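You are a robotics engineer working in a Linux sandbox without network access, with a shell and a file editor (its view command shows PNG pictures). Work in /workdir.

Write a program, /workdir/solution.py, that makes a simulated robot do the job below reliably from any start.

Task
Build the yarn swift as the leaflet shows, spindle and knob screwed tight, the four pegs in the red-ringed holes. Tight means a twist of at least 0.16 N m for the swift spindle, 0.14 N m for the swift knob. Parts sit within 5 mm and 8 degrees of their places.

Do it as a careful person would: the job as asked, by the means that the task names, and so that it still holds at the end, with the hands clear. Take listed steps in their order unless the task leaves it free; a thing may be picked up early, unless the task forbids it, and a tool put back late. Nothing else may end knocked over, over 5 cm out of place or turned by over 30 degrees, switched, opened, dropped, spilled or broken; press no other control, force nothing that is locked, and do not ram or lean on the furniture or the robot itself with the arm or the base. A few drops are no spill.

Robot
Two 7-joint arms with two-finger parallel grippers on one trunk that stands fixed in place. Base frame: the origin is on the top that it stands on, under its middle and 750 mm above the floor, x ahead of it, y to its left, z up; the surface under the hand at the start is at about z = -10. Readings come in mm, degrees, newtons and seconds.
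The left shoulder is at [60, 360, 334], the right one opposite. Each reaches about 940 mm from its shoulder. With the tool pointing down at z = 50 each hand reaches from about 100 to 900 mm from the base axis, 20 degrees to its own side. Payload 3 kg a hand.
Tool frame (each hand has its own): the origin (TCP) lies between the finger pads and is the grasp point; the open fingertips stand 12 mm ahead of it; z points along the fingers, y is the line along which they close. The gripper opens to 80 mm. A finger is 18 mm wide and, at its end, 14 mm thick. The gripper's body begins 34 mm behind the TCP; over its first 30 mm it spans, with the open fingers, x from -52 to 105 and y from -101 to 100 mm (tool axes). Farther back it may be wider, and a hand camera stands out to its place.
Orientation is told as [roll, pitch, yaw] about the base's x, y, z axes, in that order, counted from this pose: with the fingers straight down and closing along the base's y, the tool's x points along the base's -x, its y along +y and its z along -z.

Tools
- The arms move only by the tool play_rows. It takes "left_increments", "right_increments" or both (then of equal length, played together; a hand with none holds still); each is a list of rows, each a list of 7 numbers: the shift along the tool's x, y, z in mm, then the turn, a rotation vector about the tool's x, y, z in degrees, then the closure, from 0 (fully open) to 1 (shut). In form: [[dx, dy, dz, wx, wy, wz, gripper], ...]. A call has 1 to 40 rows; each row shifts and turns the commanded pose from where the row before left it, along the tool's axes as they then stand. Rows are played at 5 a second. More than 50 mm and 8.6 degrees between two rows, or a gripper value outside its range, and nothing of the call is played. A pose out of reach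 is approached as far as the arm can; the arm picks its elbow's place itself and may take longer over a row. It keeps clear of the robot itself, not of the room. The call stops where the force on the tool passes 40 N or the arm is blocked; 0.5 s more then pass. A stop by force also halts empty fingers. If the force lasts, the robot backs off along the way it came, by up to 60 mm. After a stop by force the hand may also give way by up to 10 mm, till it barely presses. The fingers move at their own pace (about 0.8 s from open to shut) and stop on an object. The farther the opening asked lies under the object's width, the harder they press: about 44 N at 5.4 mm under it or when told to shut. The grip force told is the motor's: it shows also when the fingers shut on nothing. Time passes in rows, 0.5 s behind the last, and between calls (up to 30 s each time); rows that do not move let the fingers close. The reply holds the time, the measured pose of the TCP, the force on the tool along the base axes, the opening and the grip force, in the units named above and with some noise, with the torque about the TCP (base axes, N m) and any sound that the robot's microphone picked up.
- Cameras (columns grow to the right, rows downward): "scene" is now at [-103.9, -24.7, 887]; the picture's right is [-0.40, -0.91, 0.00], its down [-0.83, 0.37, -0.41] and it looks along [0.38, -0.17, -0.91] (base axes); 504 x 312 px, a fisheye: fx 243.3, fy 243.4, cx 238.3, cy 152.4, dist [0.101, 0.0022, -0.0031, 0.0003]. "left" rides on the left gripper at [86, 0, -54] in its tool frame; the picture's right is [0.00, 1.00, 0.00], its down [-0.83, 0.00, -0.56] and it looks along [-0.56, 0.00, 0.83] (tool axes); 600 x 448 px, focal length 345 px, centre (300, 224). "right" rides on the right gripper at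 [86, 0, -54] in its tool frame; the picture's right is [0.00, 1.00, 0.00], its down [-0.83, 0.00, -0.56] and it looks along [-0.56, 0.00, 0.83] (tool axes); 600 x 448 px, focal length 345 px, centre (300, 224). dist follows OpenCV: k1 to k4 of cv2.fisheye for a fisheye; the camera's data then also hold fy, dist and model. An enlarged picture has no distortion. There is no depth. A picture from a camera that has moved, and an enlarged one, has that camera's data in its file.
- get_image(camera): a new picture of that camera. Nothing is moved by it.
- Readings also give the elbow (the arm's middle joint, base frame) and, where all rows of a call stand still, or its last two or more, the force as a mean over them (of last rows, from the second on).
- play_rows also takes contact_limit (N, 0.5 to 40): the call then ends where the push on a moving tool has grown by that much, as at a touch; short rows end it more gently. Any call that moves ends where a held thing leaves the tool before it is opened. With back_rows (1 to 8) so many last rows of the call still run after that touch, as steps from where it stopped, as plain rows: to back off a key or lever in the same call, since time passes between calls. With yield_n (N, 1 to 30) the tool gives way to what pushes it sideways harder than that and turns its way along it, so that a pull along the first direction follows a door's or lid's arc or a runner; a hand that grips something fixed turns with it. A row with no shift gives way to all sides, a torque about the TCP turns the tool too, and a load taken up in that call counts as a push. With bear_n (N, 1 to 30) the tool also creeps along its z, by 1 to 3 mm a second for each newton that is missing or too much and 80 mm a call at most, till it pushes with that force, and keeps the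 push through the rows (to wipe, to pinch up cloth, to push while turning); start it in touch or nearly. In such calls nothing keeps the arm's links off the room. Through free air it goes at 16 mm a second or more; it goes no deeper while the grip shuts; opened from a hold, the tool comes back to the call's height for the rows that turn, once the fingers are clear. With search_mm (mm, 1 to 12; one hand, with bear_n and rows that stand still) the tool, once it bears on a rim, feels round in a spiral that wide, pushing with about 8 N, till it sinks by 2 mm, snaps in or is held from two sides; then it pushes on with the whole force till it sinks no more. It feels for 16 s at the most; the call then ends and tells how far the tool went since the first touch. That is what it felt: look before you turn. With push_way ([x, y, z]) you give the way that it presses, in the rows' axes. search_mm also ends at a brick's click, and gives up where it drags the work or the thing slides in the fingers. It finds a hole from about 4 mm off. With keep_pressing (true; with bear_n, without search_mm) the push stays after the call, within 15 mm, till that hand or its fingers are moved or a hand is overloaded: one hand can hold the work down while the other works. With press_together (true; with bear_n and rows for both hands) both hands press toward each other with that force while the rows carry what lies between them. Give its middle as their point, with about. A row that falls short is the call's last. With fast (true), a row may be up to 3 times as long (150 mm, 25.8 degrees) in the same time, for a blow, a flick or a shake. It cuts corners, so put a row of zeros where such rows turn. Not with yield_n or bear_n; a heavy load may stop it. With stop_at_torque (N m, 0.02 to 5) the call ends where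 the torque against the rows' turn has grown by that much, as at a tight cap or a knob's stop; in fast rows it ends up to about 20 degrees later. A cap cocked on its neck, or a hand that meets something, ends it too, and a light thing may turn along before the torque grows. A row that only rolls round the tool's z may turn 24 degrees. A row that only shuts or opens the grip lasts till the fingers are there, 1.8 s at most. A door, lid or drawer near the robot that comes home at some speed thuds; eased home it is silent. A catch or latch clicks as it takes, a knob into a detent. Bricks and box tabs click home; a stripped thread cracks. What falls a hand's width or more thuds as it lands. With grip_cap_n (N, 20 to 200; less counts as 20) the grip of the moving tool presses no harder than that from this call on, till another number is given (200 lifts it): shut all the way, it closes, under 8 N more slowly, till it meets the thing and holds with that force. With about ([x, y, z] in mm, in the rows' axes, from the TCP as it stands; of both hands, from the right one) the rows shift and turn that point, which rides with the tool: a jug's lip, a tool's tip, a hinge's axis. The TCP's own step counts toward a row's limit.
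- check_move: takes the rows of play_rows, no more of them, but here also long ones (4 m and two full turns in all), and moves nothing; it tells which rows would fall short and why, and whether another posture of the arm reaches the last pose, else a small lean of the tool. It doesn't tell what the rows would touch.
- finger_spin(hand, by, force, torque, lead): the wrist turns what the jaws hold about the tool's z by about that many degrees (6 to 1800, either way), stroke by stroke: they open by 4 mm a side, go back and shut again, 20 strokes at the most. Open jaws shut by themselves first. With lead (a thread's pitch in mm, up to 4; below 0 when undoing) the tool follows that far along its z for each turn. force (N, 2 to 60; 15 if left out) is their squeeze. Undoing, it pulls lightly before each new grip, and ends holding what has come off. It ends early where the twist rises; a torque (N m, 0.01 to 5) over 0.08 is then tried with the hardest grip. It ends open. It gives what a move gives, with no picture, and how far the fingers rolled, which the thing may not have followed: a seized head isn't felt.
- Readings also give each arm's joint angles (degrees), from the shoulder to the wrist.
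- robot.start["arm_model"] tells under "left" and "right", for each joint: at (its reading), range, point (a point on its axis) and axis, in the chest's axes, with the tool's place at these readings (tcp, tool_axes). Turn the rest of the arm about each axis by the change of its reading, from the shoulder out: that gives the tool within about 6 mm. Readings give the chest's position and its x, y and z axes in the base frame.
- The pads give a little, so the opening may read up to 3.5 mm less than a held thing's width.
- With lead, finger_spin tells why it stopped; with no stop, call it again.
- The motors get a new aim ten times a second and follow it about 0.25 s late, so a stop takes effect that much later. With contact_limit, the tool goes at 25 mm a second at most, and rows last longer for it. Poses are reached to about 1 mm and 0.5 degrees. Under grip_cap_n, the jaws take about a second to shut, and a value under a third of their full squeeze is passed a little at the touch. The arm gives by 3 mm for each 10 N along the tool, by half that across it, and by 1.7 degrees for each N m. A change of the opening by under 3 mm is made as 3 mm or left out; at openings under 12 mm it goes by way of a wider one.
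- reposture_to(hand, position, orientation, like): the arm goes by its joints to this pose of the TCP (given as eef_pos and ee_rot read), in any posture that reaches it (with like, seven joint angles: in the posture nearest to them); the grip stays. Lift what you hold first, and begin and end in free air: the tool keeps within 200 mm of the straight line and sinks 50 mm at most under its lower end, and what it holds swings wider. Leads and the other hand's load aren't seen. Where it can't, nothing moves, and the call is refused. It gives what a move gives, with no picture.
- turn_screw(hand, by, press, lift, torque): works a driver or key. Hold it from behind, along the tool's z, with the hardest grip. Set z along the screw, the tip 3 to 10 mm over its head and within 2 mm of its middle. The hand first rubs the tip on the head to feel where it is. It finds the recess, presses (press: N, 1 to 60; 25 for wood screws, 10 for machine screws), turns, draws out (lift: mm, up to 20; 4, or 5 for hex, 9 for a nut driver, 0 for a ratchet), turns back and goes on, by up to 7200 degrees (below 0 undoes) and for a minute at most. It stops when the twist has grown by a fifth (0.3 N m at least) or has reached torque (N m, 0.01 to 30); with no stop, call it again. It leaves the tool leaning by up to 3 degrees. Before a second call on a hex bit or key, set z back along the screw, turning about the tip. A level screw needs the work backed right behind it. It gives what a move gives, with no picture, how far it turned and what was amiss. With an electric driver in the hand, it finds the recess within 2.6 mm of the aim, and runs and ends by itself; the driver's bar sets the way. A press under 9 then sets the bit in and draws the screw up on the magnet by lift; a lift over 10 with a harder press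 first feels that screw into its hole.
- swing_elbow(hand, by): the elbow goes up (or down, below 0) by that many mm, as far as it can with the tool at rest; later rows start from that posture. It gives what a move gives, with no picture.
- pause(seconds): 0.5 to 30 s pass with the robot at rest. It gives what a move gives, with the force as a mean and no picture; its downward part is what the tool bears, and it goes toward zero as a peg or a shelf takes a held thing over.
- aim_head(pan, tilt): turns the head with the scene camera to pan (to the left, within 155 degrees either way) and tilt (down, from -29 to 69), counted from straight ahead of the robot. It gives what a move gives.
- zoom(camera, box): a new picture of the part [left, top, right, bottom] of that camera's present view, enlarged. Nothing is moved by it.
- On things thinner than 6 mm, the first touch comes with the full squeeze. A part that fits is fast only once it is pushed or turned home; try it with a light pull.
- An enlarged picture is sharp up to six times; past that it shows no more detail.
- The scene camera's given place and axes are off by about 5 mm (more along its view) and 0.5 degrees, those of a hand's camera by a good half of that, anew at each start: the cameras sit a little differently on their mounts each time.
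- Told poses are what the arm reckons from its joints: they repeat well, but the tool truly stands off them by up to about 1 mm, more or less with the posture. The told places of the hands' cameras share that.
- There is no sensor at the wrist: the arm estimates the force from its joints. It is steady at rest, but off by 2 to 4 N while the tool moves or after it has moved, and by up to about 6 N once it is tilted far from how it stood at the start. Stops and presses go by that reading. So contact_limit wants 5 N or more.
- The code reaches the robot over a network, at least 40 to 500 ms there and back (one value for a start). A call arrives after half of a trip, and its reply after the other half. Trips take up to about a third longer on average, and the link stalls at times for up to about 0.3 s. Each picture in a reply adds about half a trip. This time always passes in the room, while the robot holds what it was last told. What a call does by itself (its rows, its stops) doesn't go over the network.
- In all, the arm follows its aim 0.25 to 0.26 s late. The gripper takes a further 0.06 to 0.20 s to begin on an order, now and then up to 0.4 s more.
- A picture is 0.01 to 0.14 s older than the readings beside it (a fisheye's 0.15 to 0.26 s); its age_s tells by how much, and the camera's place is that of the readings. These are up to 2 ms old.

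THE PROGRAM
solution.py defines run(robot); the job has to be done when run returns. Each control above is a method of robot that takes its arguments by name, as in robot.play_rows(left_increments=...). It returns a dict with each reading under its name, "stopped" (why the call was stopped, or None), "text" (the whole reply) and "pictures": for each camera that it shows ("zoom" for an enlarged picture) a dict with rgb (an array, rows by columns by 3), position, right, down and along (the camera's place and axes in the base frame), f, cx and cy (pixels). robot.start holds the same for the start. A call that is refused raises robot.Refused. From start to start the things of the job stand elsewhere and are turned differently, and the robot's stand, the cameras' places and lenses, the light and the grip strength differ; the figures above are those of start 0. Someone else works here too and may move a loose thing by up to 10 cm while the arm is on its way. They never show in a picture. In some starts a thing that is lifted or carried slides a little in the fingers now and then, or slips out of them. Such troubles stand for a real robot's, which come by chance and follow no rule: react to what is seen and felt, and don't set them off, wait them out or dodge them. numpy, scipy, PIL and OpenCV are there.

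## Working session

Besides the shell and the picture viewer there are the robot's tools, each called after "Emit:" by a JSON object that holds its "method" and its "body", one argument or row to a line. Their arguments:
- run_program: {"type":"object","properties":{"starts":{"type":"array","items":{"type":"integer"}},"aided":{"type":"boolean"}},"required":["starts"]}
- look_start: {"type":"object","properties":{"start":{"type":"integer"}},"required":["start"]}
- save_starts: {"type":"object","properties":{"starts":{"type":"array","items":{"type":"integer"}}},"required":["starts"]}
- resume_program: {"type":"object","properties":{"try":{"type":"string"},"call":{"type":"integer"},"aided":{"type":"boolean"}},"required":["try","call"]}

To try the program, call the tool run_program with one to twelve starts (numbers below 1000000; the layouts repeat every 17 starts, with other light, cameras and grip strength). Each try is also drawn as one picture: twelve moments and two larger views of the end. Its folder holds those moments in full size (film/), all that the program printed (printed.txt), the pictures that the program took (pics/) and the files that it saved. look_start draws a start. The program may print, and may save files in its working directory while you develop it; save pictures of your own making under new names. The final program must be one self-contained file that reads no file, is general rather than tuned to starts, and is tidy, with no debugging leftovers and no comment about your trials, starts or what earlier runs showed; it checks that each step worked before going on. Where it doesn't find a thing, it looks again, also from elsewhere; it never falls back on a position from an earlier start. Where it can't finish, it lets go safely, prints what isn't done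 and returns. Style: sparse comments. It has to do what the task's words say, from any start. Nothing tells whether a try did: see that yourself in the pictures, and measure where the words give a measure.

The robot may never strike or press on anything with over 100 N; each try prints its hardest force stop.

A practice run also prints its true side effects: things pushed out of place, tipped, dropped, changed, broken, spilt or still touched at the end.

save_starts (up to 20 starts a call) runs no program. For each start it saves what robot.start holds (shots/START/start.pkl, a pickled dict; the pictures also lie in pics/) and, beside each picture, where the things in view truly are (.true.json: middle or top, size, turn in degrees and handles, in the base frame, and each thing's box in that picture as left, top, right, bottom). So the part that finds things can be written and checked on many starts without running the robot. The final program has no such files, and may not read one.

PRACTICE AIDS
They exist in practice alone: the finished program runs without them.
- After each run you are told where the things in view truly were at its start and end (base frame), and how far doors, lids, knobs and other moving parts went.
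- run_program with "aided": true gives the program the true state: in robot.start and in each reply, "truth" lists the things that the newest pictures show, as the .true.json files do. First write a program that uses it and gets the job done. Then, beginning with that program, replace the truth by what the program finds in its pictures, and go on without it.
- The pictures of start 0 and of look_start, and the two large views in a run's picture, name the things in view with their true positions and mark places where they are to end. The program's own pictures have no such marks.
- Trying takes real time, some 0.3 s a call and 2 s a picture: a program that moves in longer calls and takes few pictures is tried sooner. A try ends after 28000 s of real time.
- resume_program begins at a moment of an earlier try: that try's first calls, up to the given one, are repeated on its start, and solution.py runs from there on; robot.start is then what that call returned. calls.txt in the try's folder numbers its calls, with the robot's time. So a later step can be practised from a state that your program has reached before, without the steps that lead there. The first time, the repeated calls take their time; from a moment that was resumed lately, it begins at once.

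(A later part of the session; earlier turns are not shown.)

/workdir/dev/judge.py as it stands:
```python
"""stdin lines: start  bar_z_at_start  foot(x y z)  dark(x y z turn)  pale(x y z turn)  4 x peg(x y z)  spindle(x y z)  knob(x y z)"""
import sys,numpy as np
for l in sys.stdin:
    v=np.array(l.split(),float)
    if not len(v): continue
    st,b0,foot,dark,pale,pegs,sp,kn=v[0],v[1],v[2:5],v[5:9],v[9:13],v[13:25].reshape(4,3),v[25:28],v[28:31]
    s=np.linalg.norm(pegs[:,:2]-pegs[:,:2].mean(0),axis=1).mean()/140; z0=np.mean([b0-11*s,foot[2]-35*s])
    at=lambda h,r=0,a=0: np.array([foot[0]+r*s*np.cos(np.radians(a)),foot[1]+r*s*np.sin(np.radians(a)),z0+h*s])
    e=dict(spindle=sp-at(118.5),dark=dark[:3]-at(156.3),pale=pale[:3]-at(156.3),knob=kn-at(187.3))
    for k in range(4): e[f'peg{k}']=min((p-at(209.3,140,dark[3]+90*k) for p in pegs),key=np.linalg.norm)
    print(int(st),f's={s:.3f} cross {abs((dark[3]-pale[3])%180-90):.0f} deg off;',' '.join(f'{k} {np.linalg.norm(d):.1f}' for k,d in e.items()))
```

Emit:
{"method": "run_program", "body": {
  "starts": [330,331,332,333,334,335,336,337,338,339,340,341]
}}

```text
start 330: the program ran to its end; ended at 953 s after 636 calls; force stops 0; side effects: none; picture: runs/112_start330/film.png
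truly, at the start (base frame, mm): limestone swift foot middle [171.0, 53.0, 30.0], turned 6.0 degrees; brass washer middle [440.0, 65.0, 21.0], turned -124.0 degrees; dark swift arm middle [420.0, 254.0, 5.0], turned -4.0 degrees; pale swift arm middle [405.0, 406.0, 5.0], turned 22.0 degrees; skein peg middle [214.0, -151.0, 60.0], turned -96.0 degrees; skein peg middle [208.0, -204.0, 60.0], turned -96.0 degrees; skein peg middle [202.0, -256.0, 60.0], turned -96.0 degrees; skein peg middle [196.0, -308.0, 60.0], turned -96.0 degrees; swift spindle middle [440.0, -122.0, 12.0], turned -88.0 degrees; swift knob middle [442.0, -262.0, 12.0], turned -101.0 degrees; leaflet middle [626.0, -53.0, 120.0], turned -81.0 degrees; washer block middle [440.0, 65.0, 10.0], turned -124.0 degrees
truly, at the end (base frame, mm): limestone swift foot middle [171.0, 53.0, 30.0], turned 6.0 degrees; dark swift arm middle [170.0, 53.0, 158.0], turned -14.0 degrees; pale swift arm middle [171.0, 53.0, 158.0], turned -104.0 degrees; skein peg middle [29.0, 88.0, 214.0], turned -20.0 degrees; skein peg middle [135.0, -89.0, 214.0], turned -52.0 degrees; skein peg middle [312.0, 17.0, 214.0], turned -80.0 degrees; skein peg middle [205.0, 195.0, 214.0], turned -171.0 degrees; swift spindle middle [171.0, 53.0, 118.0], turned 134.0 degrees; swift knob middle [171.0, 53.0, 190.0], turned 161.0 degrees
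The spindle is tight: it withstands 0.25 N m.
The knob is tight: it withstands 0.32 N m.
The swift is built.

start 331: the program ran to its end; ended at 972 s after 605 calls; force stops 0; side effects: none; picture: runs/112_start331/film.png
truly, at the start (base frame, mm): limestone swift foot middle [325.0, 18.0, 35.0], turned -12.0 degrees; brass washer middle [365.0, -145.0, 26.0], turned -87.0 degrees; dark swift arm middle [374.0, 189.0, 10.0], turned -7.0 degrees; pale swift arm middle [494.0, 312.0, 10.0], turned 10.0 degrees; skein peg middle [267.0, -263.0, 63.0], turned -101.0 degrees; skein peg middle [257.0, -313.0, 63.0], turned -101.0 degrees; skein peg middle [248.0, -363.0, 63.0], turned -101.0 degrees; swift spindle middle [424.0, -255.0, 18.0], turned -167.0 degrees; swift knob middle [86.0, -188.0, 18.0], turned 7.0 degrees; leaflet middle [624.0, -361.0, 136.0], turned -90.0 degrees; peg block middle [253.0, -338.0, 10.0], turned -101.0 degrees; washer block middle [365.0, -145.0, 16.0], turned -87.0 degrees
truly, at the end (base frame, mm): limestone swift foot middle [324.0, 18.0, 35.0], turned -13.0 degrees; brass washer middle [324.0, 18.0, 144.0], turned -27.0 degrees; dark swift arm middle [324.0, 18.0, 158.0], turned -105.0 degrees; pale swift arm middle [324.0, 18.0, 158.0], turned 165.0 degrees; skein peg middle [361.0, 154.0, 212.0], turned -177.0 degrees; skein peg middle [190.0, 55.0, 212.0], turned 35.0 degrees; skein peg middle [287.0, -117.0, 212.0], turned -178.0 degrees; skein peg middle [460.0, -20.0, 211.0], turned -179.0 degrees; swift spindle middle [324.0, 18.0, 119.0], turned 95.0 degrees; swift knob middle [324.0, 18.0, 189.0], turned 61.0 degrees
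The spindle is tight: it withstands 0.24 N m.
Trying again: the knob has moved.
The knob is tight: it withstands 0.26 N m.
The swift is built.

start 332: the program ran to its end; ended at 1245 s after 716 calls; force stops 0; side effects: none; picture: runs/112_start332/film.png
truly, at the start (base frame, mm): limestone swift foot middle [505.0, 81.0, 25.0], turned 179.0 degrees; brass washer middle [394.0, -140.0, 16.0], turned -83.0 degrees; dark swift arm middle [530.0, 217.0, 1.0], turned -1.0 degrees; pale swift arm middle [444.0, 388.0, 1.0], turned 20.0 degrees; skein peg middle [172.0, -148.0, 52.0], turned -91.0 degrees; skein peg middle [170.0, -197.0, 52.0], turned -91.0 degrees; skein peg middle [169.0, -246.0, 52.0], turned -91.0 degrees; skein peg middle [168.0, -295.0, 52.0], turned -91.0 degrees; swift spindle middle [245.0, -28.0, 8.0], turned 0.0 degrees; swift knob middle [231.0, 125.0, 8.0], turned 145.0 degrees; leaflet middle [629.0, -290.0, 132.0], turned -87.0 degrees; washer block middle [394.0, -140.0, 6.0], turned -83.0 degrees
truly, at the end (base frame, mm): limestone swift foot middle [505.0, 81.0, 25.0], turned 179.0 degrees; dark swift arm middle [504.0, 81.0, 144.0], turned 164.0 degrees; pale swift arm middle [504.0, 81.0, 144.0], turned -106.0 degrees; skein peg middle [373.0, 119.0, 197.0], turned 14.0 degrees; skein peg middle [466.0, -51.0, 196.0], turned -108.0 degrees; skein peg middle [634.0, 42.0, 197.0], turned 10.0 degrees; skein peg middle [541.0, 213.0, 196.0], turned -132.0 degrees; swift spindle middle [505.0, 81.0, 107.0], turned -165.0 degrees; swift knob middle [505.0, 81.0, 175.0], turned 99.0 degrees
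The spindle is tight: it withstands 0.27 N m.
Trying again: the dark arm slipped out.
The dark arm has left the left hand.
The knob is tight: it withstands 0.32 N m.
The swift is built.

start 333: the program ran to its end; ended at 935 s after 597 calls; force stops 0; side effects: none; picture: runs/112_start333/film.png
truly, at the start (base frame, mm): limestone swift foot middle [225.0, 212.0, 27.0], turned -93.0 degrees; brass washer middle [485.0, -2.0, 18.0], turned -95.0 degrees; dark swift arm middle [416.0, 453.0, 3.0], turned -8.0 degrees; pale swift arm middle [446.0, 313.0, 3.0], turned -6.0 degrees; skein peg middle [169.0, -24.0, 55.0], turned -95.0 degrees; skein peg middle [165.0, -74.0, 55.0], turned -95.0 degrees; skein peg middle [161.0, -125.0, 55.0], turned -95.0 degrees; skein peg middle [156.0, -175.0, 55.0], turned -95.0 degrees; swift spindle middle [441.0, 158.0, 10.0], turned 68.0 degrees; swift knob middle [337.0, -8.0, 10.0], turned -145.0 degrees; washer block middle [485.0, -2.0, 8.0], turned -95.0 degrees; leaflet middle [635.0, -274.0, 116.0], turned -108.0 degrees
truly, at the end (base frame, mm): limestone swift foot middle [225.0, 212.0, 27.0], turned -93.0 degrees; dark swift arm middle [224.0, 213.0, 150.0], turned -91.0 degrees; pale swift arm middle [224.0, 212.0, 150.0], turned 180.0 degrees; skein peg middle [83.0, 213.0, 203.0], turned 25.0 degrees; skein peg middle [226.0, 353.0, 204.0], turned 175.0 degrees; skein peg middle [223.0, 72.0, 204.0], turned 85.0 degrees; skein peg middle [365.0, 211.0, 203.0], turned 25.0 degrees; swift spindle middle [225.0, 212.0, 112.0], turned -26.0 degrees; swift knob middle [225.0, 212.0, 181.0], turned -88.0 degrees
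The spindle is tight: it withstands 0.32 N m.
The knob is tight: it withstands 0.27 N m.
The swift is built.

start 334: the program ran to its end; ended at 1310 s after 675 calls; force stops 0; side effects: none; picture: runs/112_start334/film.png
truly, at the start (base frame, mm): limestone swift foot middle [168.0, 168.0, 33.0], turned 80.0 degrees; brass washer middle [340.0, 24.0, 24.0], turned -97.0 degrees; dark swift arm middle [334.0, 345.0, 9.0], turned 0.0 degrees; pale swift arm middle [320.0, 481.0, 9.0], turned 177.0 degrees; skein peg middle [203.0, 0.0, 61.0], turned -84.0 degrees; skein peg middle [208.0, -50.0, 61.0], turned -84.0 degrees; skein peg middle [213.0, -101.0, 61.0], turned -84.0 degrees; skein peg middle [218.0, -151.0, 61.0], turned -84.0 degrees; swift spindle middle [428.0, 103.0, 16.0], turned -100.0 degrees; swift knob middle [108.0, -147.0, 16.0], turned -132.0 degrees; leaflet middle [655.0, -86.0, 141.0], turned -91.0 degrees; washer block middle [340.0, 24.0, 14.0], turned -97.0 degrees
truly, at the end (base frame, mm): limestone swift foot middle [168.0, 168.0, 33.0], turned 80.0 degrees; dark swift arm middle [167.0, 168.0, 155.0], turned 74.0 degrees; pale swift arm middle [168.0, 168.0, 155.0], turned 164.0 degrees; skein peg middle [301.0, 130.0, 208.0], turned -9.0 degrees; skein peg middle [128.0, 34.0, 208.0], turned 138.0 degrees; skein peg middle [206.0, 301.0, 209.0], turned 140.0 degrees; skein peg middle [32.0, 209.0, 208.0], turned -127.0 degrees; swift spindle middle [168.0, 168.0, 117.0], turned -153.0 degrees; swift knob middle [168.0, 168.0, 186.0], turned -12.0 degrees
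Trying again: the spindle has moved.
The spindle is tight: it withstands 0.22 N m.
Trying again: the washer slipped out.
The washer has left the right hand.
The knob is tight: it withstands 0.32 N m.
The swift is built.

start 335: the program ran to its end; ended at 1031 s after 630 calls; force stops 0; side effects: none; picture: runs/112_start335/film.png
truly, at the start (base frame, mm): limestone swift foot middle [311.0, 92.0, 28.0], turned -90.0 degrees; brass washer middle [360.0, -97.0, 18.0], turned -81.0 degrees; dark swift arm middle [322.0, 238.0, 3.0], turned -6.0 degrees; pale swift arm middle [544.0, 365.0, 3.0], turned 4.0 degrees; skein peg middle [239.0, -98.0, 56.0], turned -122.0 degrees; skein peg middle [211.0, -141.0, 56.0], turned -122.0 degrees; skein peg middle [184.0, -184.0, 56.0], turned -122.0 degrees; skein peg middle [156.0, -228.0, 56.0], turned -122.0 degrees; swift spindle middle [464.0, -186.0, 10.0], turned 93.0 degrees; swift knob middle [539.0, 61.0, 10.0], turned -107.0 degrees; leaflet middle [740.0, -190.0, 118.0], turned -91.0 degrees; washer block middle [360.0, -97.0, 8.0], turned -81.0 degrees
truly, at the end (base frame, mm): limestone swift foot middle [311.0, 92.0, 28.0], turned -90.0 degrees; dark swift arm middle [310.0, 92.0, 152.0], turned -58.0 degrees; pale swift arm middle [310.0, 92.0, 152.0], turned -148.0 degrees; skein peg middle [237.0, 212.0, 207.0], turned -62.0 degrees; skein peg middle [190.0, 17.0, 206.0], turned 93.0 degrees; skein peg middle [385.0, -29.0, 206.0], turned -146.0 degrees; skein peg middle [432.0, 167.0, 206.0], turned 28.0 degrees; swift spindle middle [311.0, 92.0, 113.0], turned -13.0 degrees; swift knob middle [311.0, 92.0, 184.0], turned -120.0 degrees
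The spindle is tight: it withstands 0.23 N m.
The knob is tight: it withstands 0.21 N m.
The swift is built.

start 336: the program ran to its end; ended at 910 s after 602 calls; force stops 0; side effects: none; picture: runs/112_start336/film.png
truly, at the start (base frame, mm): limestone swift foot middle [387.0, 166.0, 26.0], turned -174.0 degrees; brass washer middle [400.0, 4.0, 17.0], turned -129.0 degrees; dark swift arm middle [443.0, 288.0, 3.0], turned -3.0 degrees; pale swift arm middle [467.0, 454.0, 3.0], turned 24.0 degrees; skein peg middle [338.0, -193.0, 52.0], turned -111.0 degrees; skein peg middle [322.0, -237.0, 52.0], turned -111.0 degrees; skein peg middle [305.0, -280.0, 52.0], turned -111.0 degrees; skein peg middle [289.0, -324.0, 52.0], turned -111.0 degrees; swift spindle middle [239.0, 91.0, 10.0], turned -132.0 degrees; swift knob middle [291.0, -112.0, 10.0], turned -115.0 degrees; leaflet middle [571.0, -221.0, 136.0], turned -90.0 degrees; peg block middle [314.0, -259.0, 3.0], turned -111.0 degrees; washer block middle [400.0, 4.0, 8.0], turned -129.0 degrees
truly, at the end (base frame, mm): limestone swift foot middle [387.0, 166.0, 26.0], turned -174.0 degrees; brass washer middle [387.0, 166.0, 127.0], turned -130.0 degrees; dark swift arm middle [387.0, 167.0, 139.0], turned 0.0 degrees; pale swift arm middle [387.0, 166.0, 139.0], turned -90.0 degrees; skein peg middle [516.0, 166.0, 189.0], turned 158.0 degrees; skein peg middle [389.0, 295.0, 189.0], turned -82.0 degrees; skein peg middle [259.0, 167.0, 189.0], turned 73.0 degrees; skein peg middle [386.0, 36.0, 188.0], turned -141.0 degrees; swift spindle middle [387.0, 166.0, 104.0], turned -180.0 degrees; swift knob middle [387.0, 166.0, 168.0], turned -32.0 degrees
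The spindle is tight: it withstands 0.34 N m.
The knob is tight: it withstands 0.22 N m.
The swift is built.

start 337: the program ran to its end; ended at 1019 s after 624 calls; force stops 0; side effects: none; picture: runs/112_start337/film.png
truly, at the start (base frame, mm): limestone swift foot middle [408.0, -63.0, 34.0], turned -21.0 degrees; brass washer middle [364.0, -263.0, 25.0], turned -89.0 degrees; dark swift arm middle [358.0, 92.0, 10.0], turned 4.0 degrees; pale swift arm middle [194.0, 163.0, 10.0], turned 179.0 degrees; skein peg middle [205.0, -288.0, 63.0], turned -68.0 degrees; skein peg middle [224.0, -336.0, 63.0], turned -68.0 degrees; swift spindle middle [470.0, -257.0, 17.0], turned -135.0 degrees; swift knob middle [122.0, -64.0, 17.0], turned -157.0 degrees; leaflet middle [668.0, -418.0, 141.0], turned -89.0 degrees; peg block middle [233.0, -359.0, 9.0], turned -68.0 degrees; washer block middle [364.0, -263.0, 15.0], turned -89.0 degrees
truly, at the end (base frame, mm): limestone swift foot middle [408.0, -63.0, 34.0], turned -21.0 degrees; brass washer middle [409.0, -63.0, 144.0], turned -37.0 degrees; dark swift arm middle [408.0, -63.0, 158.0], turned 55.0 degrees; pale swift arm middle [408.0, -63.0, 158.0], turned 145.0 degrees; skein peg middle [488.0, 53.0, 212.0], turned -158.0 degrees; skein peg middle [293.0, 18.0, 212.0], turned 16.0 degrees; skein peg middle [522.0, -143.0, 212.0], turned -134.0 degrees; skein peg middle [325.0, -178.0, 212.0], turned -16.0 degrees; swift spindle middle [408.0, -63.0, 119.0], turned 173.0 degrees; swift knob middle [408.0, -63.0, 189.0], turned -82.0 degrees
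The spindle is tight: it withstands 0.36 N m.
Trying again: the knob has moved.
The knob is tight: it withstands 0.27 N m.
The swift is built.

start 338: the program ran to its end; ended at 1145 s after 653 calls; force stops 0; side effects: none; picture: runs/112_start338/film.png
truly, at the start (base frame, mm): limestone swift foot middle [357.0, 243.0, 35.0], turned 98.0 degrees; brass washer middle [350.0, 65.0, 26.0], turned -93.0 degrees; dark swift arm middle [373.0, 382.0, 11.0], turned 5.0 degrees; pale swift arm middle [295.0, 516.0, 11.0], turned -179.0 degrees; skein peg middle [147.0, -7.0, 64.0], turned -79.0 degrees; skein peg middle [157.0, -58.0, 64.0], turned -79.0 degrees; skein peg middle [167.0, -108.0, 64.0], turned -79.0 degrees; skein peg middle [176.0, -159.0, 64.0], turned -79.0 degrees; swift spindle middle [361.0, -59.0, 18.0], turned -107.0 degrees; swift knob middle [196.0, 253.0, 18.0], turned 179.0 degrees; leaflet middle [621.0, -176.0, 126.0], turned -72.0 degrees; washer block middle [350.0, 65.0, 16.0], turned -93.0 degrees
truly, at the end (base frame, mm): limestone swift foot middle [357.0, 243.0, 35.0], turned 98.0 degrees; dark swift arm middle [356.0, 242.0, 160.0], turned -31.0 degrees; pale swift arm middle [356.0, 242.0, 160.0], turned -121.0 degrees; skein peg middle [235.0, 314.0, 216.0], turned -107.0 degrees; skein peg middle [429.0, 366.0, 215.0], turned 131.0 degrees; skein peg middle [479.0, 169.0, 215.0], turned -19.0 degrees; skein peg middle [284.0, 119.0, 215.0], turned -107.0 degrees; swift spindle middle [357.0, 243.0, 122.0], turned 166.0 degrees; swift knob middle [357.0, 243.0, 192.0], turned 41.0 degrees
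The spindle is tight: it withstands 0.25 N m.
The knob is tight: it withstands 0.22 N m.
The swift is built.

start 339: the program ran to its end; ended at 1025 s after 638 calls; force stops 0; side effects: none; picture: runs/112_start339/film.png
truly, at the start (base frame, mm): limestone swift foot middle [351.0, 133.0, 32.0], turned 8.0 degrees; brass washer middle [272.0, -21.0, 24.0], turned -96.0 degrees; dark swift arm middle [367.0, 294.0, 9.0], turned -179.0 degrees; pale swift arm middle [455.0, 378.0, 9.0], turned -11.0 degrees; skein peg middle [264.0, -152.0, 60.0], turned -66.0 degrees; skein peg middle [284.0, -197.0, 60.0], turned -66.0 degrees; skein peg middle [304.0, -243.0, 60.0], turned -66.0 degrees; skein peg middle [324.0, -288.0, 60.0], turned -66.0 degrees; swift spindle middle [497.0, -72.0, 16.0], turned -52.0 degrees; swift knob middle [500.0, 80.0, 16.0], turned 65.0 degrees; leaflet middle [705.0, -119.0, 134.0], turned -102.0 degrees; peg block middle [294.0, -220.0, 8.0], turned -66.0 degrees
truly, at the end (base frame, mm): limestone swift foot middle [352.0, 132.0, 32.0], turned 8.0 degrees; dark swift arm middle [351.0, 132.0, 153.0], turned -74.0 degrees; pale swift arm middle [351.0, 132.0, 153.0], turned 16.0 degrees; skein peg middle [220.0, 94.0, 206.0], turned 101.0 degrees; skein peg middle [389.0, 0.0, 206.0], turned -171.0 degrees; skein peg middle [484.0, 170.0, 205.0], turned 158.0 degrees; skein peg middle [315.0, 265.0, 206.0], turned -28.0 degrees; swift spindle middle [352.0, 132.0, 115.0], turned 74.0 degrees; swift knob middle [352.0, 132.0, 184.0], turned 14.0 degrees
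The spindle is tight: it withstands 0.29 N m.
The knob is tight: it withstands 0.24 N m.
The swift is built.

start 340: the program ran to its end; ended at 1080 s after 632 calls; force stops 0; side effects: none; picture: runs/112_start340/film.png
truly, at the start (base frame, mm): limestone swift foot middle [281.0, -1.0, 27.0], turned 4.0 degrees; brass washer middle [466.0, -21.0, 18.0], turned -75.0 degrees; dark swift arm middle [333.0, 203.0, 2.0], turned 3.0 degrees; pale swift arm middle [383.0, 384.0, 2.0], turned 3.0 degrees; skein peg middle [278.0, -253.0, 57.0], turned -102.0 degrees; skein peg middle [267.0, -305.0, 57.0], turned -102.0 degrees; skein peg middle [255.0, -357.0, 57.0], turned -102.0 degrees; skein peg middle [244.0, -408.0, 57.0], turned -102.0 degrees; swift spindle middle [38.0, -211.0, 9.0], turned 63.0 degrees; swift knob middle [448.0, -295.0, 9.0], turned 8.0 degrees; washer block middle [466.0, -21.0, 7.0], turned -75.0 degrees; leaflet middle [663.0, -336.0, 127.0], turned -100.0 degrees; peg block middle [261.0, -331.0, 1.0], turned -102.0 degrees
truly, at the end (base frame, mm): limestone swift foot middle [281.0, -1.0, 27.0], turned 4.0 degrees; brass washer middle [281.0, -1.0, 142.0], turned 74.0 degrees; dark swift arm middle [281.0, 0.0, 156.0], turned -120.0 degrees; pale swift arm middle [281.0, 0.0, 156.0], turned 150.0 degrees; skein peg middle [354.0, 128.0, 212.0], turned 165.0 degrees; skein peg middle [154.0, 73.0, 212.0], turned -73.0 degrees; skein peg middle [208.0, -127.0, 213.0], turned 166.0 degrees; skein peg middle [409.0, -73.0, 212.0], turned -165.0 degrees; swift spindle middle [281.0, -1.0, 116.0], turned -135.0 degrees; swift knob middle [281.0, -1.0, 189.0], turned 23.0 degrees
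The spindle is tight: it withstands 0.31 N m.
The knob is tight: it withstands 0.22 N m.
The swift is built.

start 341: the program ran to its end; ended at 1003 s after 654 calls; force stops 0; side effects: none; picture: runs/112_start341/film.png
truly, at the start (base frame, mm): limestone swift foot middle [408.0, 264.0, 25.0], turned 91.0 degrees; brass washer middle [413.0, 108.0, 17.0], turned -70.0 degrees; dark swift arm middle [335.0, 427.0, 3.0], turned 13.0 degrees; pale swift arm middle [185.0, 520.0, 3.0], turned 0.0 degrees; skein peg middle [141.0, -7.0, 51.0], turned -86.0 degrees; skein peg middle [145.0, -53.0, 51.0], turned -86.0 degrees; skein peg middle [148.0, -100.0, 51.0], turned -86.0 degrees; skein peg middle [152.0, -146.0, 51.0], turned -86.0 degrees; swift spindle middle [387.0, -139.0, 10.0], turned 60.0 degrees; swift knob middle [234.0, 188.0, 10.0], turned 67.0 degrees; leaflet middle [658.0, 146.0, 119.0], turned -82.0 degrees; washer block middle [413.0, 108.0, 8.0], turned -70.0 degrees
truly, at the end (base frame, mm): limestone swift foot middle [408.0, 264.0, 25.0], turned 91.0 degrees; brass washer middle [409.0, 264.0, 126.0], turned -131.0 degrees; dark swift arm middle [408.0, 264.0, 138.0], turned -31.0 degrees; pale swift arm middle [408.0, 264.0, 138.0], turned 60.0 degrees; skein peg middle [298.0, 329.0, 187.0], turned -118.0 degrees; skein peg middle [474.0, 374.0, 187.0], turned 63.0 degrees; skein peg middle [519.0, 198.0, 187.0], turned -27.0 degrees; skein peg middle [344.0, 154.0, 188.0], turned 33.0 degrees; swift spindle middle [408.0, 264.0, 103.0], turned 84.0 degrees; swift knob middle [408.0, 264.0, 167.0], turned -25.0 degrees
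Trying again: the spindle slipped out.
The spindle has left the left hand.
The spindle is tight: it withstands 0.27 N m.
The knob is tight: it withstands 0.25 N m.
The swift is built.
```

```bash
cd /workdir; python dev/judge.py <<'E'
330 5 171 53 30 170 53 158 -14 171 53 158 -104 29 88 214 135 -89 214 312 17 214 205 195 214 171 53 118 171 53 190
331 10 324 18 35 324 18 158 -105 324 18 158 165 361 154 212 190 55 212 287 -117 212 460 -20 211 324 18 119 324 18 189
332 1 505 81 25 504 81 144 164 504 81 144 -106 373 119 197 466 -51 196 634 42 197 541 213 196 505 81 107 505 81 175
333 3 225 212 27 224 213 150 -91 224 212 150 180 83 213 203 226 353 204 223 72 204 365 211 203 225 212 112 225 212 181
334 9 168 168 33 167 168 155 74 168 168 155 164 301 130 208 128 34 208 206 301 209 32 209 208 168 168 117 168 168 186
335 3 311 92 28 310 92 152 -58 310 92 152 -148 237 212 207 190 17 206 385 -29 206 432 167 206 311 92 113 311 92 184
336 3 387 166 26 387 167 139 0 387 166 139 -90 516 166 189 389 295 189 259 167 189 386 36 188 387 166 104 387 166 168
337 10 408 -63 34 408 -63 158 55 408 -63 158 145 488 53 212 293 18 212 522 -143 212 325 -178 212 408 -63 119 408 -63 189
338 11 357 243 35 356 242 160 -31 356 242 160 -121 235 314 216 429 366 215 479 169 215 284 119 215 357 243 122 357 243 192
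339 9 352 132 32 351 132 153 -74 351 132 153 16 220 94 206 389 0 206 484 170 205 315 265 206 352 132 115 352 132 184
340 2 281 -1 27 281 0 156 -120 281 0 156 150 354 128 212 154 73 212 208 -127 213 409 -73 212 281 -1 116 281 -1 189
341 3 408 264 25 408 264 138 -31 408 264 138 60 298 329 187 474 374 187 519 198 187 344 154 188 408 264 103 408 264 167
E
python - <<'E'
import cv2,numpy as np
ims=[]
for s in range(330,342):
    im=cv2.imread(f'/workdir/runs/112_start{s}/film.png')[600:,:640]; im=cv2.resize(im,(512,320),interpolation=cv2.INTER_AREA); cv2.putText(im,str(s),(4,310),0,.7,(0,0,255),2); ims.append(im)
cv2.imwrite('/tmp/s.png',np.vstack([np.hstack(ims[i:i+3]) for i in range(0,12,3)]))
E
```

```text
330 s=1.043 cross 0 deg off; spindle 0.9 dark 1.7 pale 1.4 knob 1.1 peg0 2.3 peg1 2.5 peg2 2.2 peg3 2.2
331 s=1.002 cross 0 deg off; spindle 0.8 dark 1.9 pale 1.9 knob 1.9 peg0 2.9 peg1 2.5 peg2 2.9 peg3 3.3
332 s=0.976 cross 0 deg off; spindle 0.8 dark 1.3 pale 1.3 knob 1.6 peg0 2.3 peg1 1.9 peg2 3.5 peg3 2.1
333 s=1.005 cross 1 deg off; spindle 1.0 dark 1.7 pale 1.4 knob 0.8 peg0 1.9 peg1 1.8 peg2 2.2 peg3 2.1
334 s=0.997 cross 0 deg off; spindle 0.8 dark 1.5 pale 1.1 knob 1.1 peg0 2.6 peg1 3.3 peg2 1.9 peg3 1.8
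335 s=1.013 cross 0 deg off; spindle 0.7 dark 1.7 pale 1.7 knob 2.0 peg0 2.2 peg1 1.8 peg2 3.0 peg3 1.8
336 s=0.921 cross 0 deg off; spindle 1.5 dark 1.9 pale 1.7 knob 2.1 peg0 2.8 peg1 3.5 peg2 3.2 peg3 2.3
337 s=1.005 cross 0 deg off; spindle 1.0 dark 2.1 pale 2.1 knob 1.9 peg0 3.0 peg1 2.8 peg2 3.7 peg3 3.1
338 s=1.018 cross 0 deg off; spindle 1.8 dark 1.9 pale 1.9 knob 1.7 peg0 2.4 peg1 2.8 peg2 4.1 peg3 2.9
339 s=0.982 cross 0 deg off; spindle 0.7 dark 1.9 pale 1.9 knob 2.2 peg0 2.7 peg1 1.6 peg2 2.9 peg3 2.6
340 s=1.049 cross 0 deg off; spindle 1.3 dark 1.9 pale 1.9 knob 2.1 peg0 3.3 peg1 2.6 peg2 2.7 peg3 2.1
341 s=0.915 cross 1 deg off; spindle 1.6 dark 2.0 pale 2.0 knob 2.7 peg0 2.8 peg1 2.5 peg2 2.7 peg3 4.0
```

View /tmp/s.png

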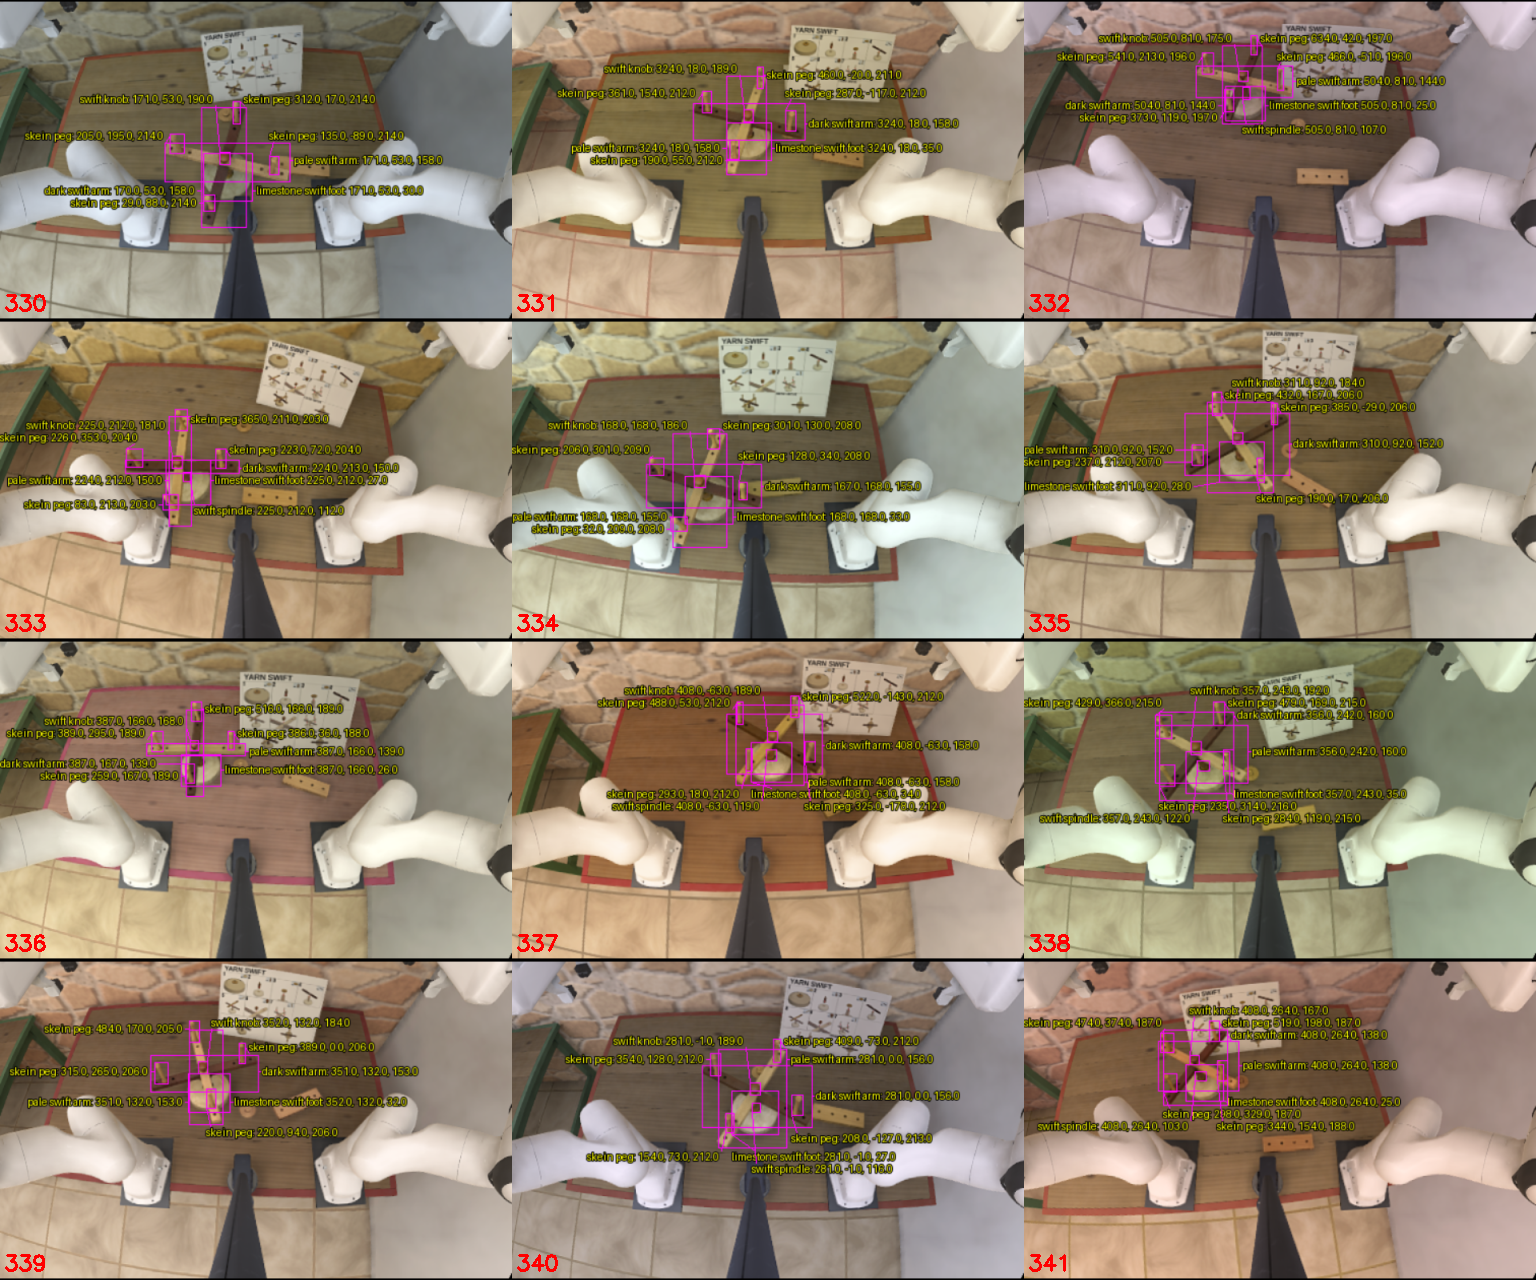

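Emit:
{"method": "run_program", "body": {
  "starts": [342,343,344,345,346]
}}

```text
start 342: the program ran to its end; ended at 1261 s after 702 calls; force stops 0; side effects: none; picture: runs/113_start342/film.png
truly, at the start (base frame, mm): limestone swift foot middle [361.0, 22.0, 30.0], turned 120.0 degrees; brass washer middle [178.0, -97.0, 21.0], turned -131.0 degrees; dark swift arm middle [410.0, 174.0, 6.0], turned -40.0 degrees; pale swift arm middle [428.0, 384.0, 6.0], turned 169.0 degrees; skein peg middle [69.0, -130.0, 58.0], turned -136.0 degrees; skein peg middle [34.0, -165.0, 58.0], turned -136.0 degrees; skein peg middle [-2.0, -200.0, 58.0], turned -136.0 degrees; skein peg middle [-37.0, -234.0, 58.0], turned -136.0 degrees; swift spindle middle [165.0, 43.0, 13.0], turned -135.0 degrees; swift knob middle [129.0, -208.0, 13.0], turned -165.0 degrees; leaflet middle [289.0, -412.0, 136.0], turned -123.0 degrees
truly, at the end (base frame, mm): limestone swift foot middle [361.0, 22.0, 30.0], turned 120.0 degrees; brass washer middle [360.0, 22.0, 137.0], turned 103.0 degrees; dark swift arm middle [360.0, 22.0, 150.0], turned -107.0 degrees; pale swift arm middle [360.0, 22.0, 150.0], turned 163.0 degrees; skein peg middle [230.0, 60.0, 203.0], turned -123.0 degrees; skein peg middle [400.0, 154.0, 203.0], turned 150.0 degrees; skein peg middle [321.0, -109.0, 203.0], turned 120.0 degrees; skein peg middle [491.0, -17.0, 203.0], turned 118.0 degrees; swift spindle middle [361.0, 22.0, 113.0], turned 29.0 degrees; swift knob middle [361.0, 22.0, 181.0], turned -92.0 degrees
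The spindle is tight: it withstands 0.34 N m.
The knob is tight: it withstands 0.27 N m.
The swift is built.

start 343: the program ran to its end; ended at 957 s after 631 calls; force stops 0; side effects: none; picture: runs/113_start343/film.png
truly, at the start (base frame, mm): limestone swift foot middle [357.0, 127.0, 28.0], turned 87.0 degrees; brass washer middle [272.0, -65.0, 20.0], turned -77.0 degrees; dark swift arm middle [319.0, 285.0, 6.0], turned -174.0 degrees; pale swift arm middle [368.0, 454.0, 6.0], turned 175.0 degrees; skein peg middle [90.0, -72.0, 54.0], turned -57.0 degrees; skein peg middle [116.0, -111.0, 54.0], turned -57.0 degrees; skein peg middle [141.0, -150.0, 54.0], turned -57.0 degrees; skein peg middle [167.0, -189.0, 54.0], turned -57.0 degrees; swift spindle middle [382.0, -141.0, 12.0], turned -79.0 degrees; swift knob middle [281.0, -147.0, 12.0], turned 67.0 degrees; leaflet middle [671.0, -177.0, 122.0], turned -104.0 degrees; washer block middle [272.0, -65.0, 10.0], turned -77.0 degrees
truly, at the end (base frame, mm): limestone swift foot middle [356.0, 126.0, 28.0], turned 86.0 degrees; dark swift arm middle [356.0, 126.0, 141.0], turned -24.0 degrees; pale swift arm middle [356.0, 126.0, 141.0], turned 66.0 degrees; skein peg middle [408.0, 245.0, 190.0], turned -21.0 degrees; skein peg middle [472.0, 73.0, 191.0], turned -21.0 degrees; skein peg middle [304.0, 8.0, 190.0], turned 37.0 degrees; skein peg middle [240.0, 178.0, 191.0], turned -11.0 degrees; swift spindle middle [356.0, 126.0, 106.0], turned -154.0 degrees; swift knob middle [356.0, 126.0, 170.0], turned -30.0 degrees
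The spindle is tight: it withstands 0.23 N m.
The knob is tight: it withstands 0.45 N m.
The swift is built.

start 344: the program ran to its end; ended at 1071 s after 620 calls; force stops 0; side effects: none; picture: runs/113_start344/film.png
truly, at the start (base frame, mm): limestone swift foot middle [198.0, 162.0, 32.0], turned 159.0 degrees; brass washer middle [432.0, 9.0, 23.0], turned -58.0 degrees; dark swift arm middle [354.0, 406.0, 7.0], turned 173.0 degrees; pale swift arm middle [478.0, 548.0, 7.0], turned -177.0 degrees; skein peg middle [264.0, -20.0, 63.0], turned -85.0 degrees; skein peg middle [268.0, -74.0, 63.0], turned -85.0 degrees; skein peg middle [273.0, -128.0, 63.0], turned -85.0 degrees; skein peg middle [278.0, -182.0, 63.0], turned -85.0 degrees; swift spindle middle [405.0, -155.0, 14.0], turned -107.0 degrees; swift knob middle [188.0, -2.0, 14.0], turned -47.0 degrees; leaflet middle [688.0, -143.0, 126.0], turned -78.0 degrees; washer block middle [432.0, 9.0, 12.0], turned -58.0 degrees; peg block middle [271.0, -101.0, 6.0], turned -85.0 degrees
truly, at the end (base frame, mm): limestone swift foot middle [198.0, 161.0, 32.0], turned 159.0 degrees; dark swift arm middle [198.0, 162.0, 164.0], turned 71.0 degrees; pale swift arm middle [198.0, 162.0, 164.0], turned 161.0 degrees; skein peg middle [248.0, 303.0, 222.0], turned -70.0 degrees; skein peg middle [56.0, 212.0, 221.0], turned 165.0 degrees; skein peg middle [149.0, 21.0, 221.0], turned -104.0 degrees; skein peg middle [340.0, 113.0, 221.0], turned -136.0 degrees; swift spindle middle [198.0, 161.0, 123.0], turned -131.0 degrees; swift knob middle [198.0, 161.0, 197.0], turned -63.0 degrees
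The spindle is tight: it withstands 0.21 N m.
The knob is tight: it withstands 0.37 N m.
The swift is built.

start 345: the program ran to its end; ended at 1188 s after 621 calls; force stops 0; side effects: none; picture: runs/113_start345/film.png
truly, at the start (base frame, mm): limestone swift foot middle [386.0, 263.0, 30.0], turned -108.0 degrees; brass washer middle [450.0, 87.0, 21.0], turned -113.0 degrees; dark swift arm middle [333.0, 411.0, 5.0], turned 5.0 degrees; pale swift arm middle [383.0, 562.0, 5.0], turned 20.0 degrees; skein peg middle [160.0, 39.0, 59.0], turned -104.0 degrees; skein peg middle [147.0, -11.0, 59.0], turned -104.0 degrees; skein peg middle [135.0, -61.0, 59.0], turned -104.0 degrees; skein peg middle [122.0, -111.0, 59.0], turned -104.0 degrees; swift spindle middle [438.0, -66.0, 13.0], turned 91.0 degrees; swift knob middle [241.0, 192.0, 13.0], turned -5.0 degrees; leaflet middle [664.0, 66.0, 122.0], turned -79.0 degrees; washer block middle [450.0, 87.0, 11.0], turned -113.0 degrees
truly, at the end (base frame, mm): limestone swift foot middle [386.0, 263.0, 30.0], turned -108.0 degrees; dark swift arm middle [385.0, 264.0, 154.0], turned -121.0 degrees; pale swift arm middle [385.0, 264.0, 154.0], turned -31.0 degrees; skein peg middle [264.0, 336.0, 209.0], turned -167.0 degrees; skein peg middle [458.0, 386.0, 209.0], turned 134.0 degrees; skein peg middle [314.0, 143.0, 209.0], turned 15.0 degrees; skein peg middle [507.0, 192.0, 209.0], turned -15.0 degrees; swift spindle middle [386.0, 263.0, 116.0], turned -48.0 degrees; swift knob middle [386.0, 263.0, 186.0], turned 132.0 degrees
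The spindle is tight: it withstands 0.23 N m.
The knob is tight: it withstands 0.19 N m.
The swift is built.

start 346: the program ran to its end; ended at 1036 s after 642 calls; force stops 0; side effects: none; picture: runs/113_start346/film.png
truly, at the start (base frame, mm): limestone swift foot middle [259.0, -221.0, 28.0], turned 83.0 degrees; brass washer middle [385.0, -436.0, 20.0], turned -90.0 degrees; dark swift arm middle [359.0, -64.0, 5.0], turned 8.0 degrees; pale swift arm middle [251.0, 56.0, 5.0], turned -167.0 degrees; skein peg middle [277.0, -528.0, 56.0], turned -119.0 degrees; skein peg middle [253.0, -572.0, 56.0], turned -119.0 degrees; swift spindle middle [453.0, -250.0, 12.0], turned 175.0 degrees; swift knob middle [448.0, -554.0, 12.0], turned -109.0 degrees; washer block middle [385.0, -436.0, 10.0], turned -90.0 degrees; peg block middle [241.0, -593.0, 4.0], turned -119.0 degrees; leaflet middle [721.0, -360.0, 133.0], turned -81.0 degrees
truly, at the end (base frame, mm): limestone swift foot middle [259.0, -221.0, 28.0], turned 83.0 degrees; dark swift arm middle [259.0, -220.0, 149.0], turned -180.0 degrees; pale swift arm middle [259.0, -220.0, 149.0], turned 90.0 degrees; skein peg middle [260.0, -357.0, 202.0], turned -87.0 degrees; skein peg middle [121.0, -222.0, 202.0], turned -3.0 degrees; skein peg middle [259.0, -83.0, 202.0], turned 60.0 degrees; skein peg middle [395.0, -219.0, 202.0], turned -87.0 degrees; swift spindle middle [259.0, -221.0, 111.0], turned -89.0 degrees; swift knob middle [259.0, -221.0, 180.0], turned -67.0 degrees
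The spindle is tight: it withstands 0.24 N m.
The knob is tight: it withstands 0.22 N m.
The swift is built.
```

```bash
cd /workdir; python dev/judge.py <<'E'
342 6 361 22 30 360 22 150 -107 360 22 150 163 230 60 203 400 154 203 321 -109 203 491 -17 203 361 22 113 361 22 181
343 6 356 126 28 356 126 141 -24 356 126 141 66 408 245 190 472 73 191 304 8 190 240 178 191 356 126 106 356 126 170
344 7 198 161 32 198 162 164 71 198 162 164 161 248 303 222 56 212 221 149 21 221 340 113 221 198 161 123 198 161 197
345 5 386 263 30 385 264 154 -121 385 264 154 -31 264 336 209 458 386 209 314 143 209 507 192 209 386 263 116 386 263 186
346 5 259 -221 28 259 -220 149 -180 259 -220 149 90 260 -357 202 121 -222 202 259 -83 202 395 -219 202 259 -221 111 259 -221 180
E
cmp solution.py dev/solution_112.py && echo "solution.py is the tried version"; grep -nE "exec\(|pickle|truth|/workdir|[^._a-z]open\(" solution.py
```

```text
342 s=0.976 cross 0 deg off; spindle 1.8 dark 2.1 pale 2.1 knob 2.6 peg0 3.1 peg1 3.3 peg2 3.5 peg3 3.7
343 s=0.917 cross 0 deg off; spindle 1.4 dark 1.8 pale 1.8 knob 2.4 peg0 3.5 peg1 2.8 peg2 3.4 peg3 2.3
344 s=1.071 cross 0 deg off; spindle 1.2 dark 2.0 pale 2.0 knob 1.6 peg0 3.3 peg1 3.0 peg2 2.7 peg3 2.2
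345 s=1.009 cross 0 deg off; spindle 2.2 dark 2.5 pale 2.5 knob 2.8 peg0 3.8 peg1 4.0 peg2 4.1 peg3 3.7
346 s=0.979 cross 0 deg off; spindle 1.0 dark 2.3 pale 2.3 knob 2.7 peg0 3.5 peg1 3.5 peg2 3.9 peg3 3.3
solution.py is the tried version
969:    def open(self, gap):
```

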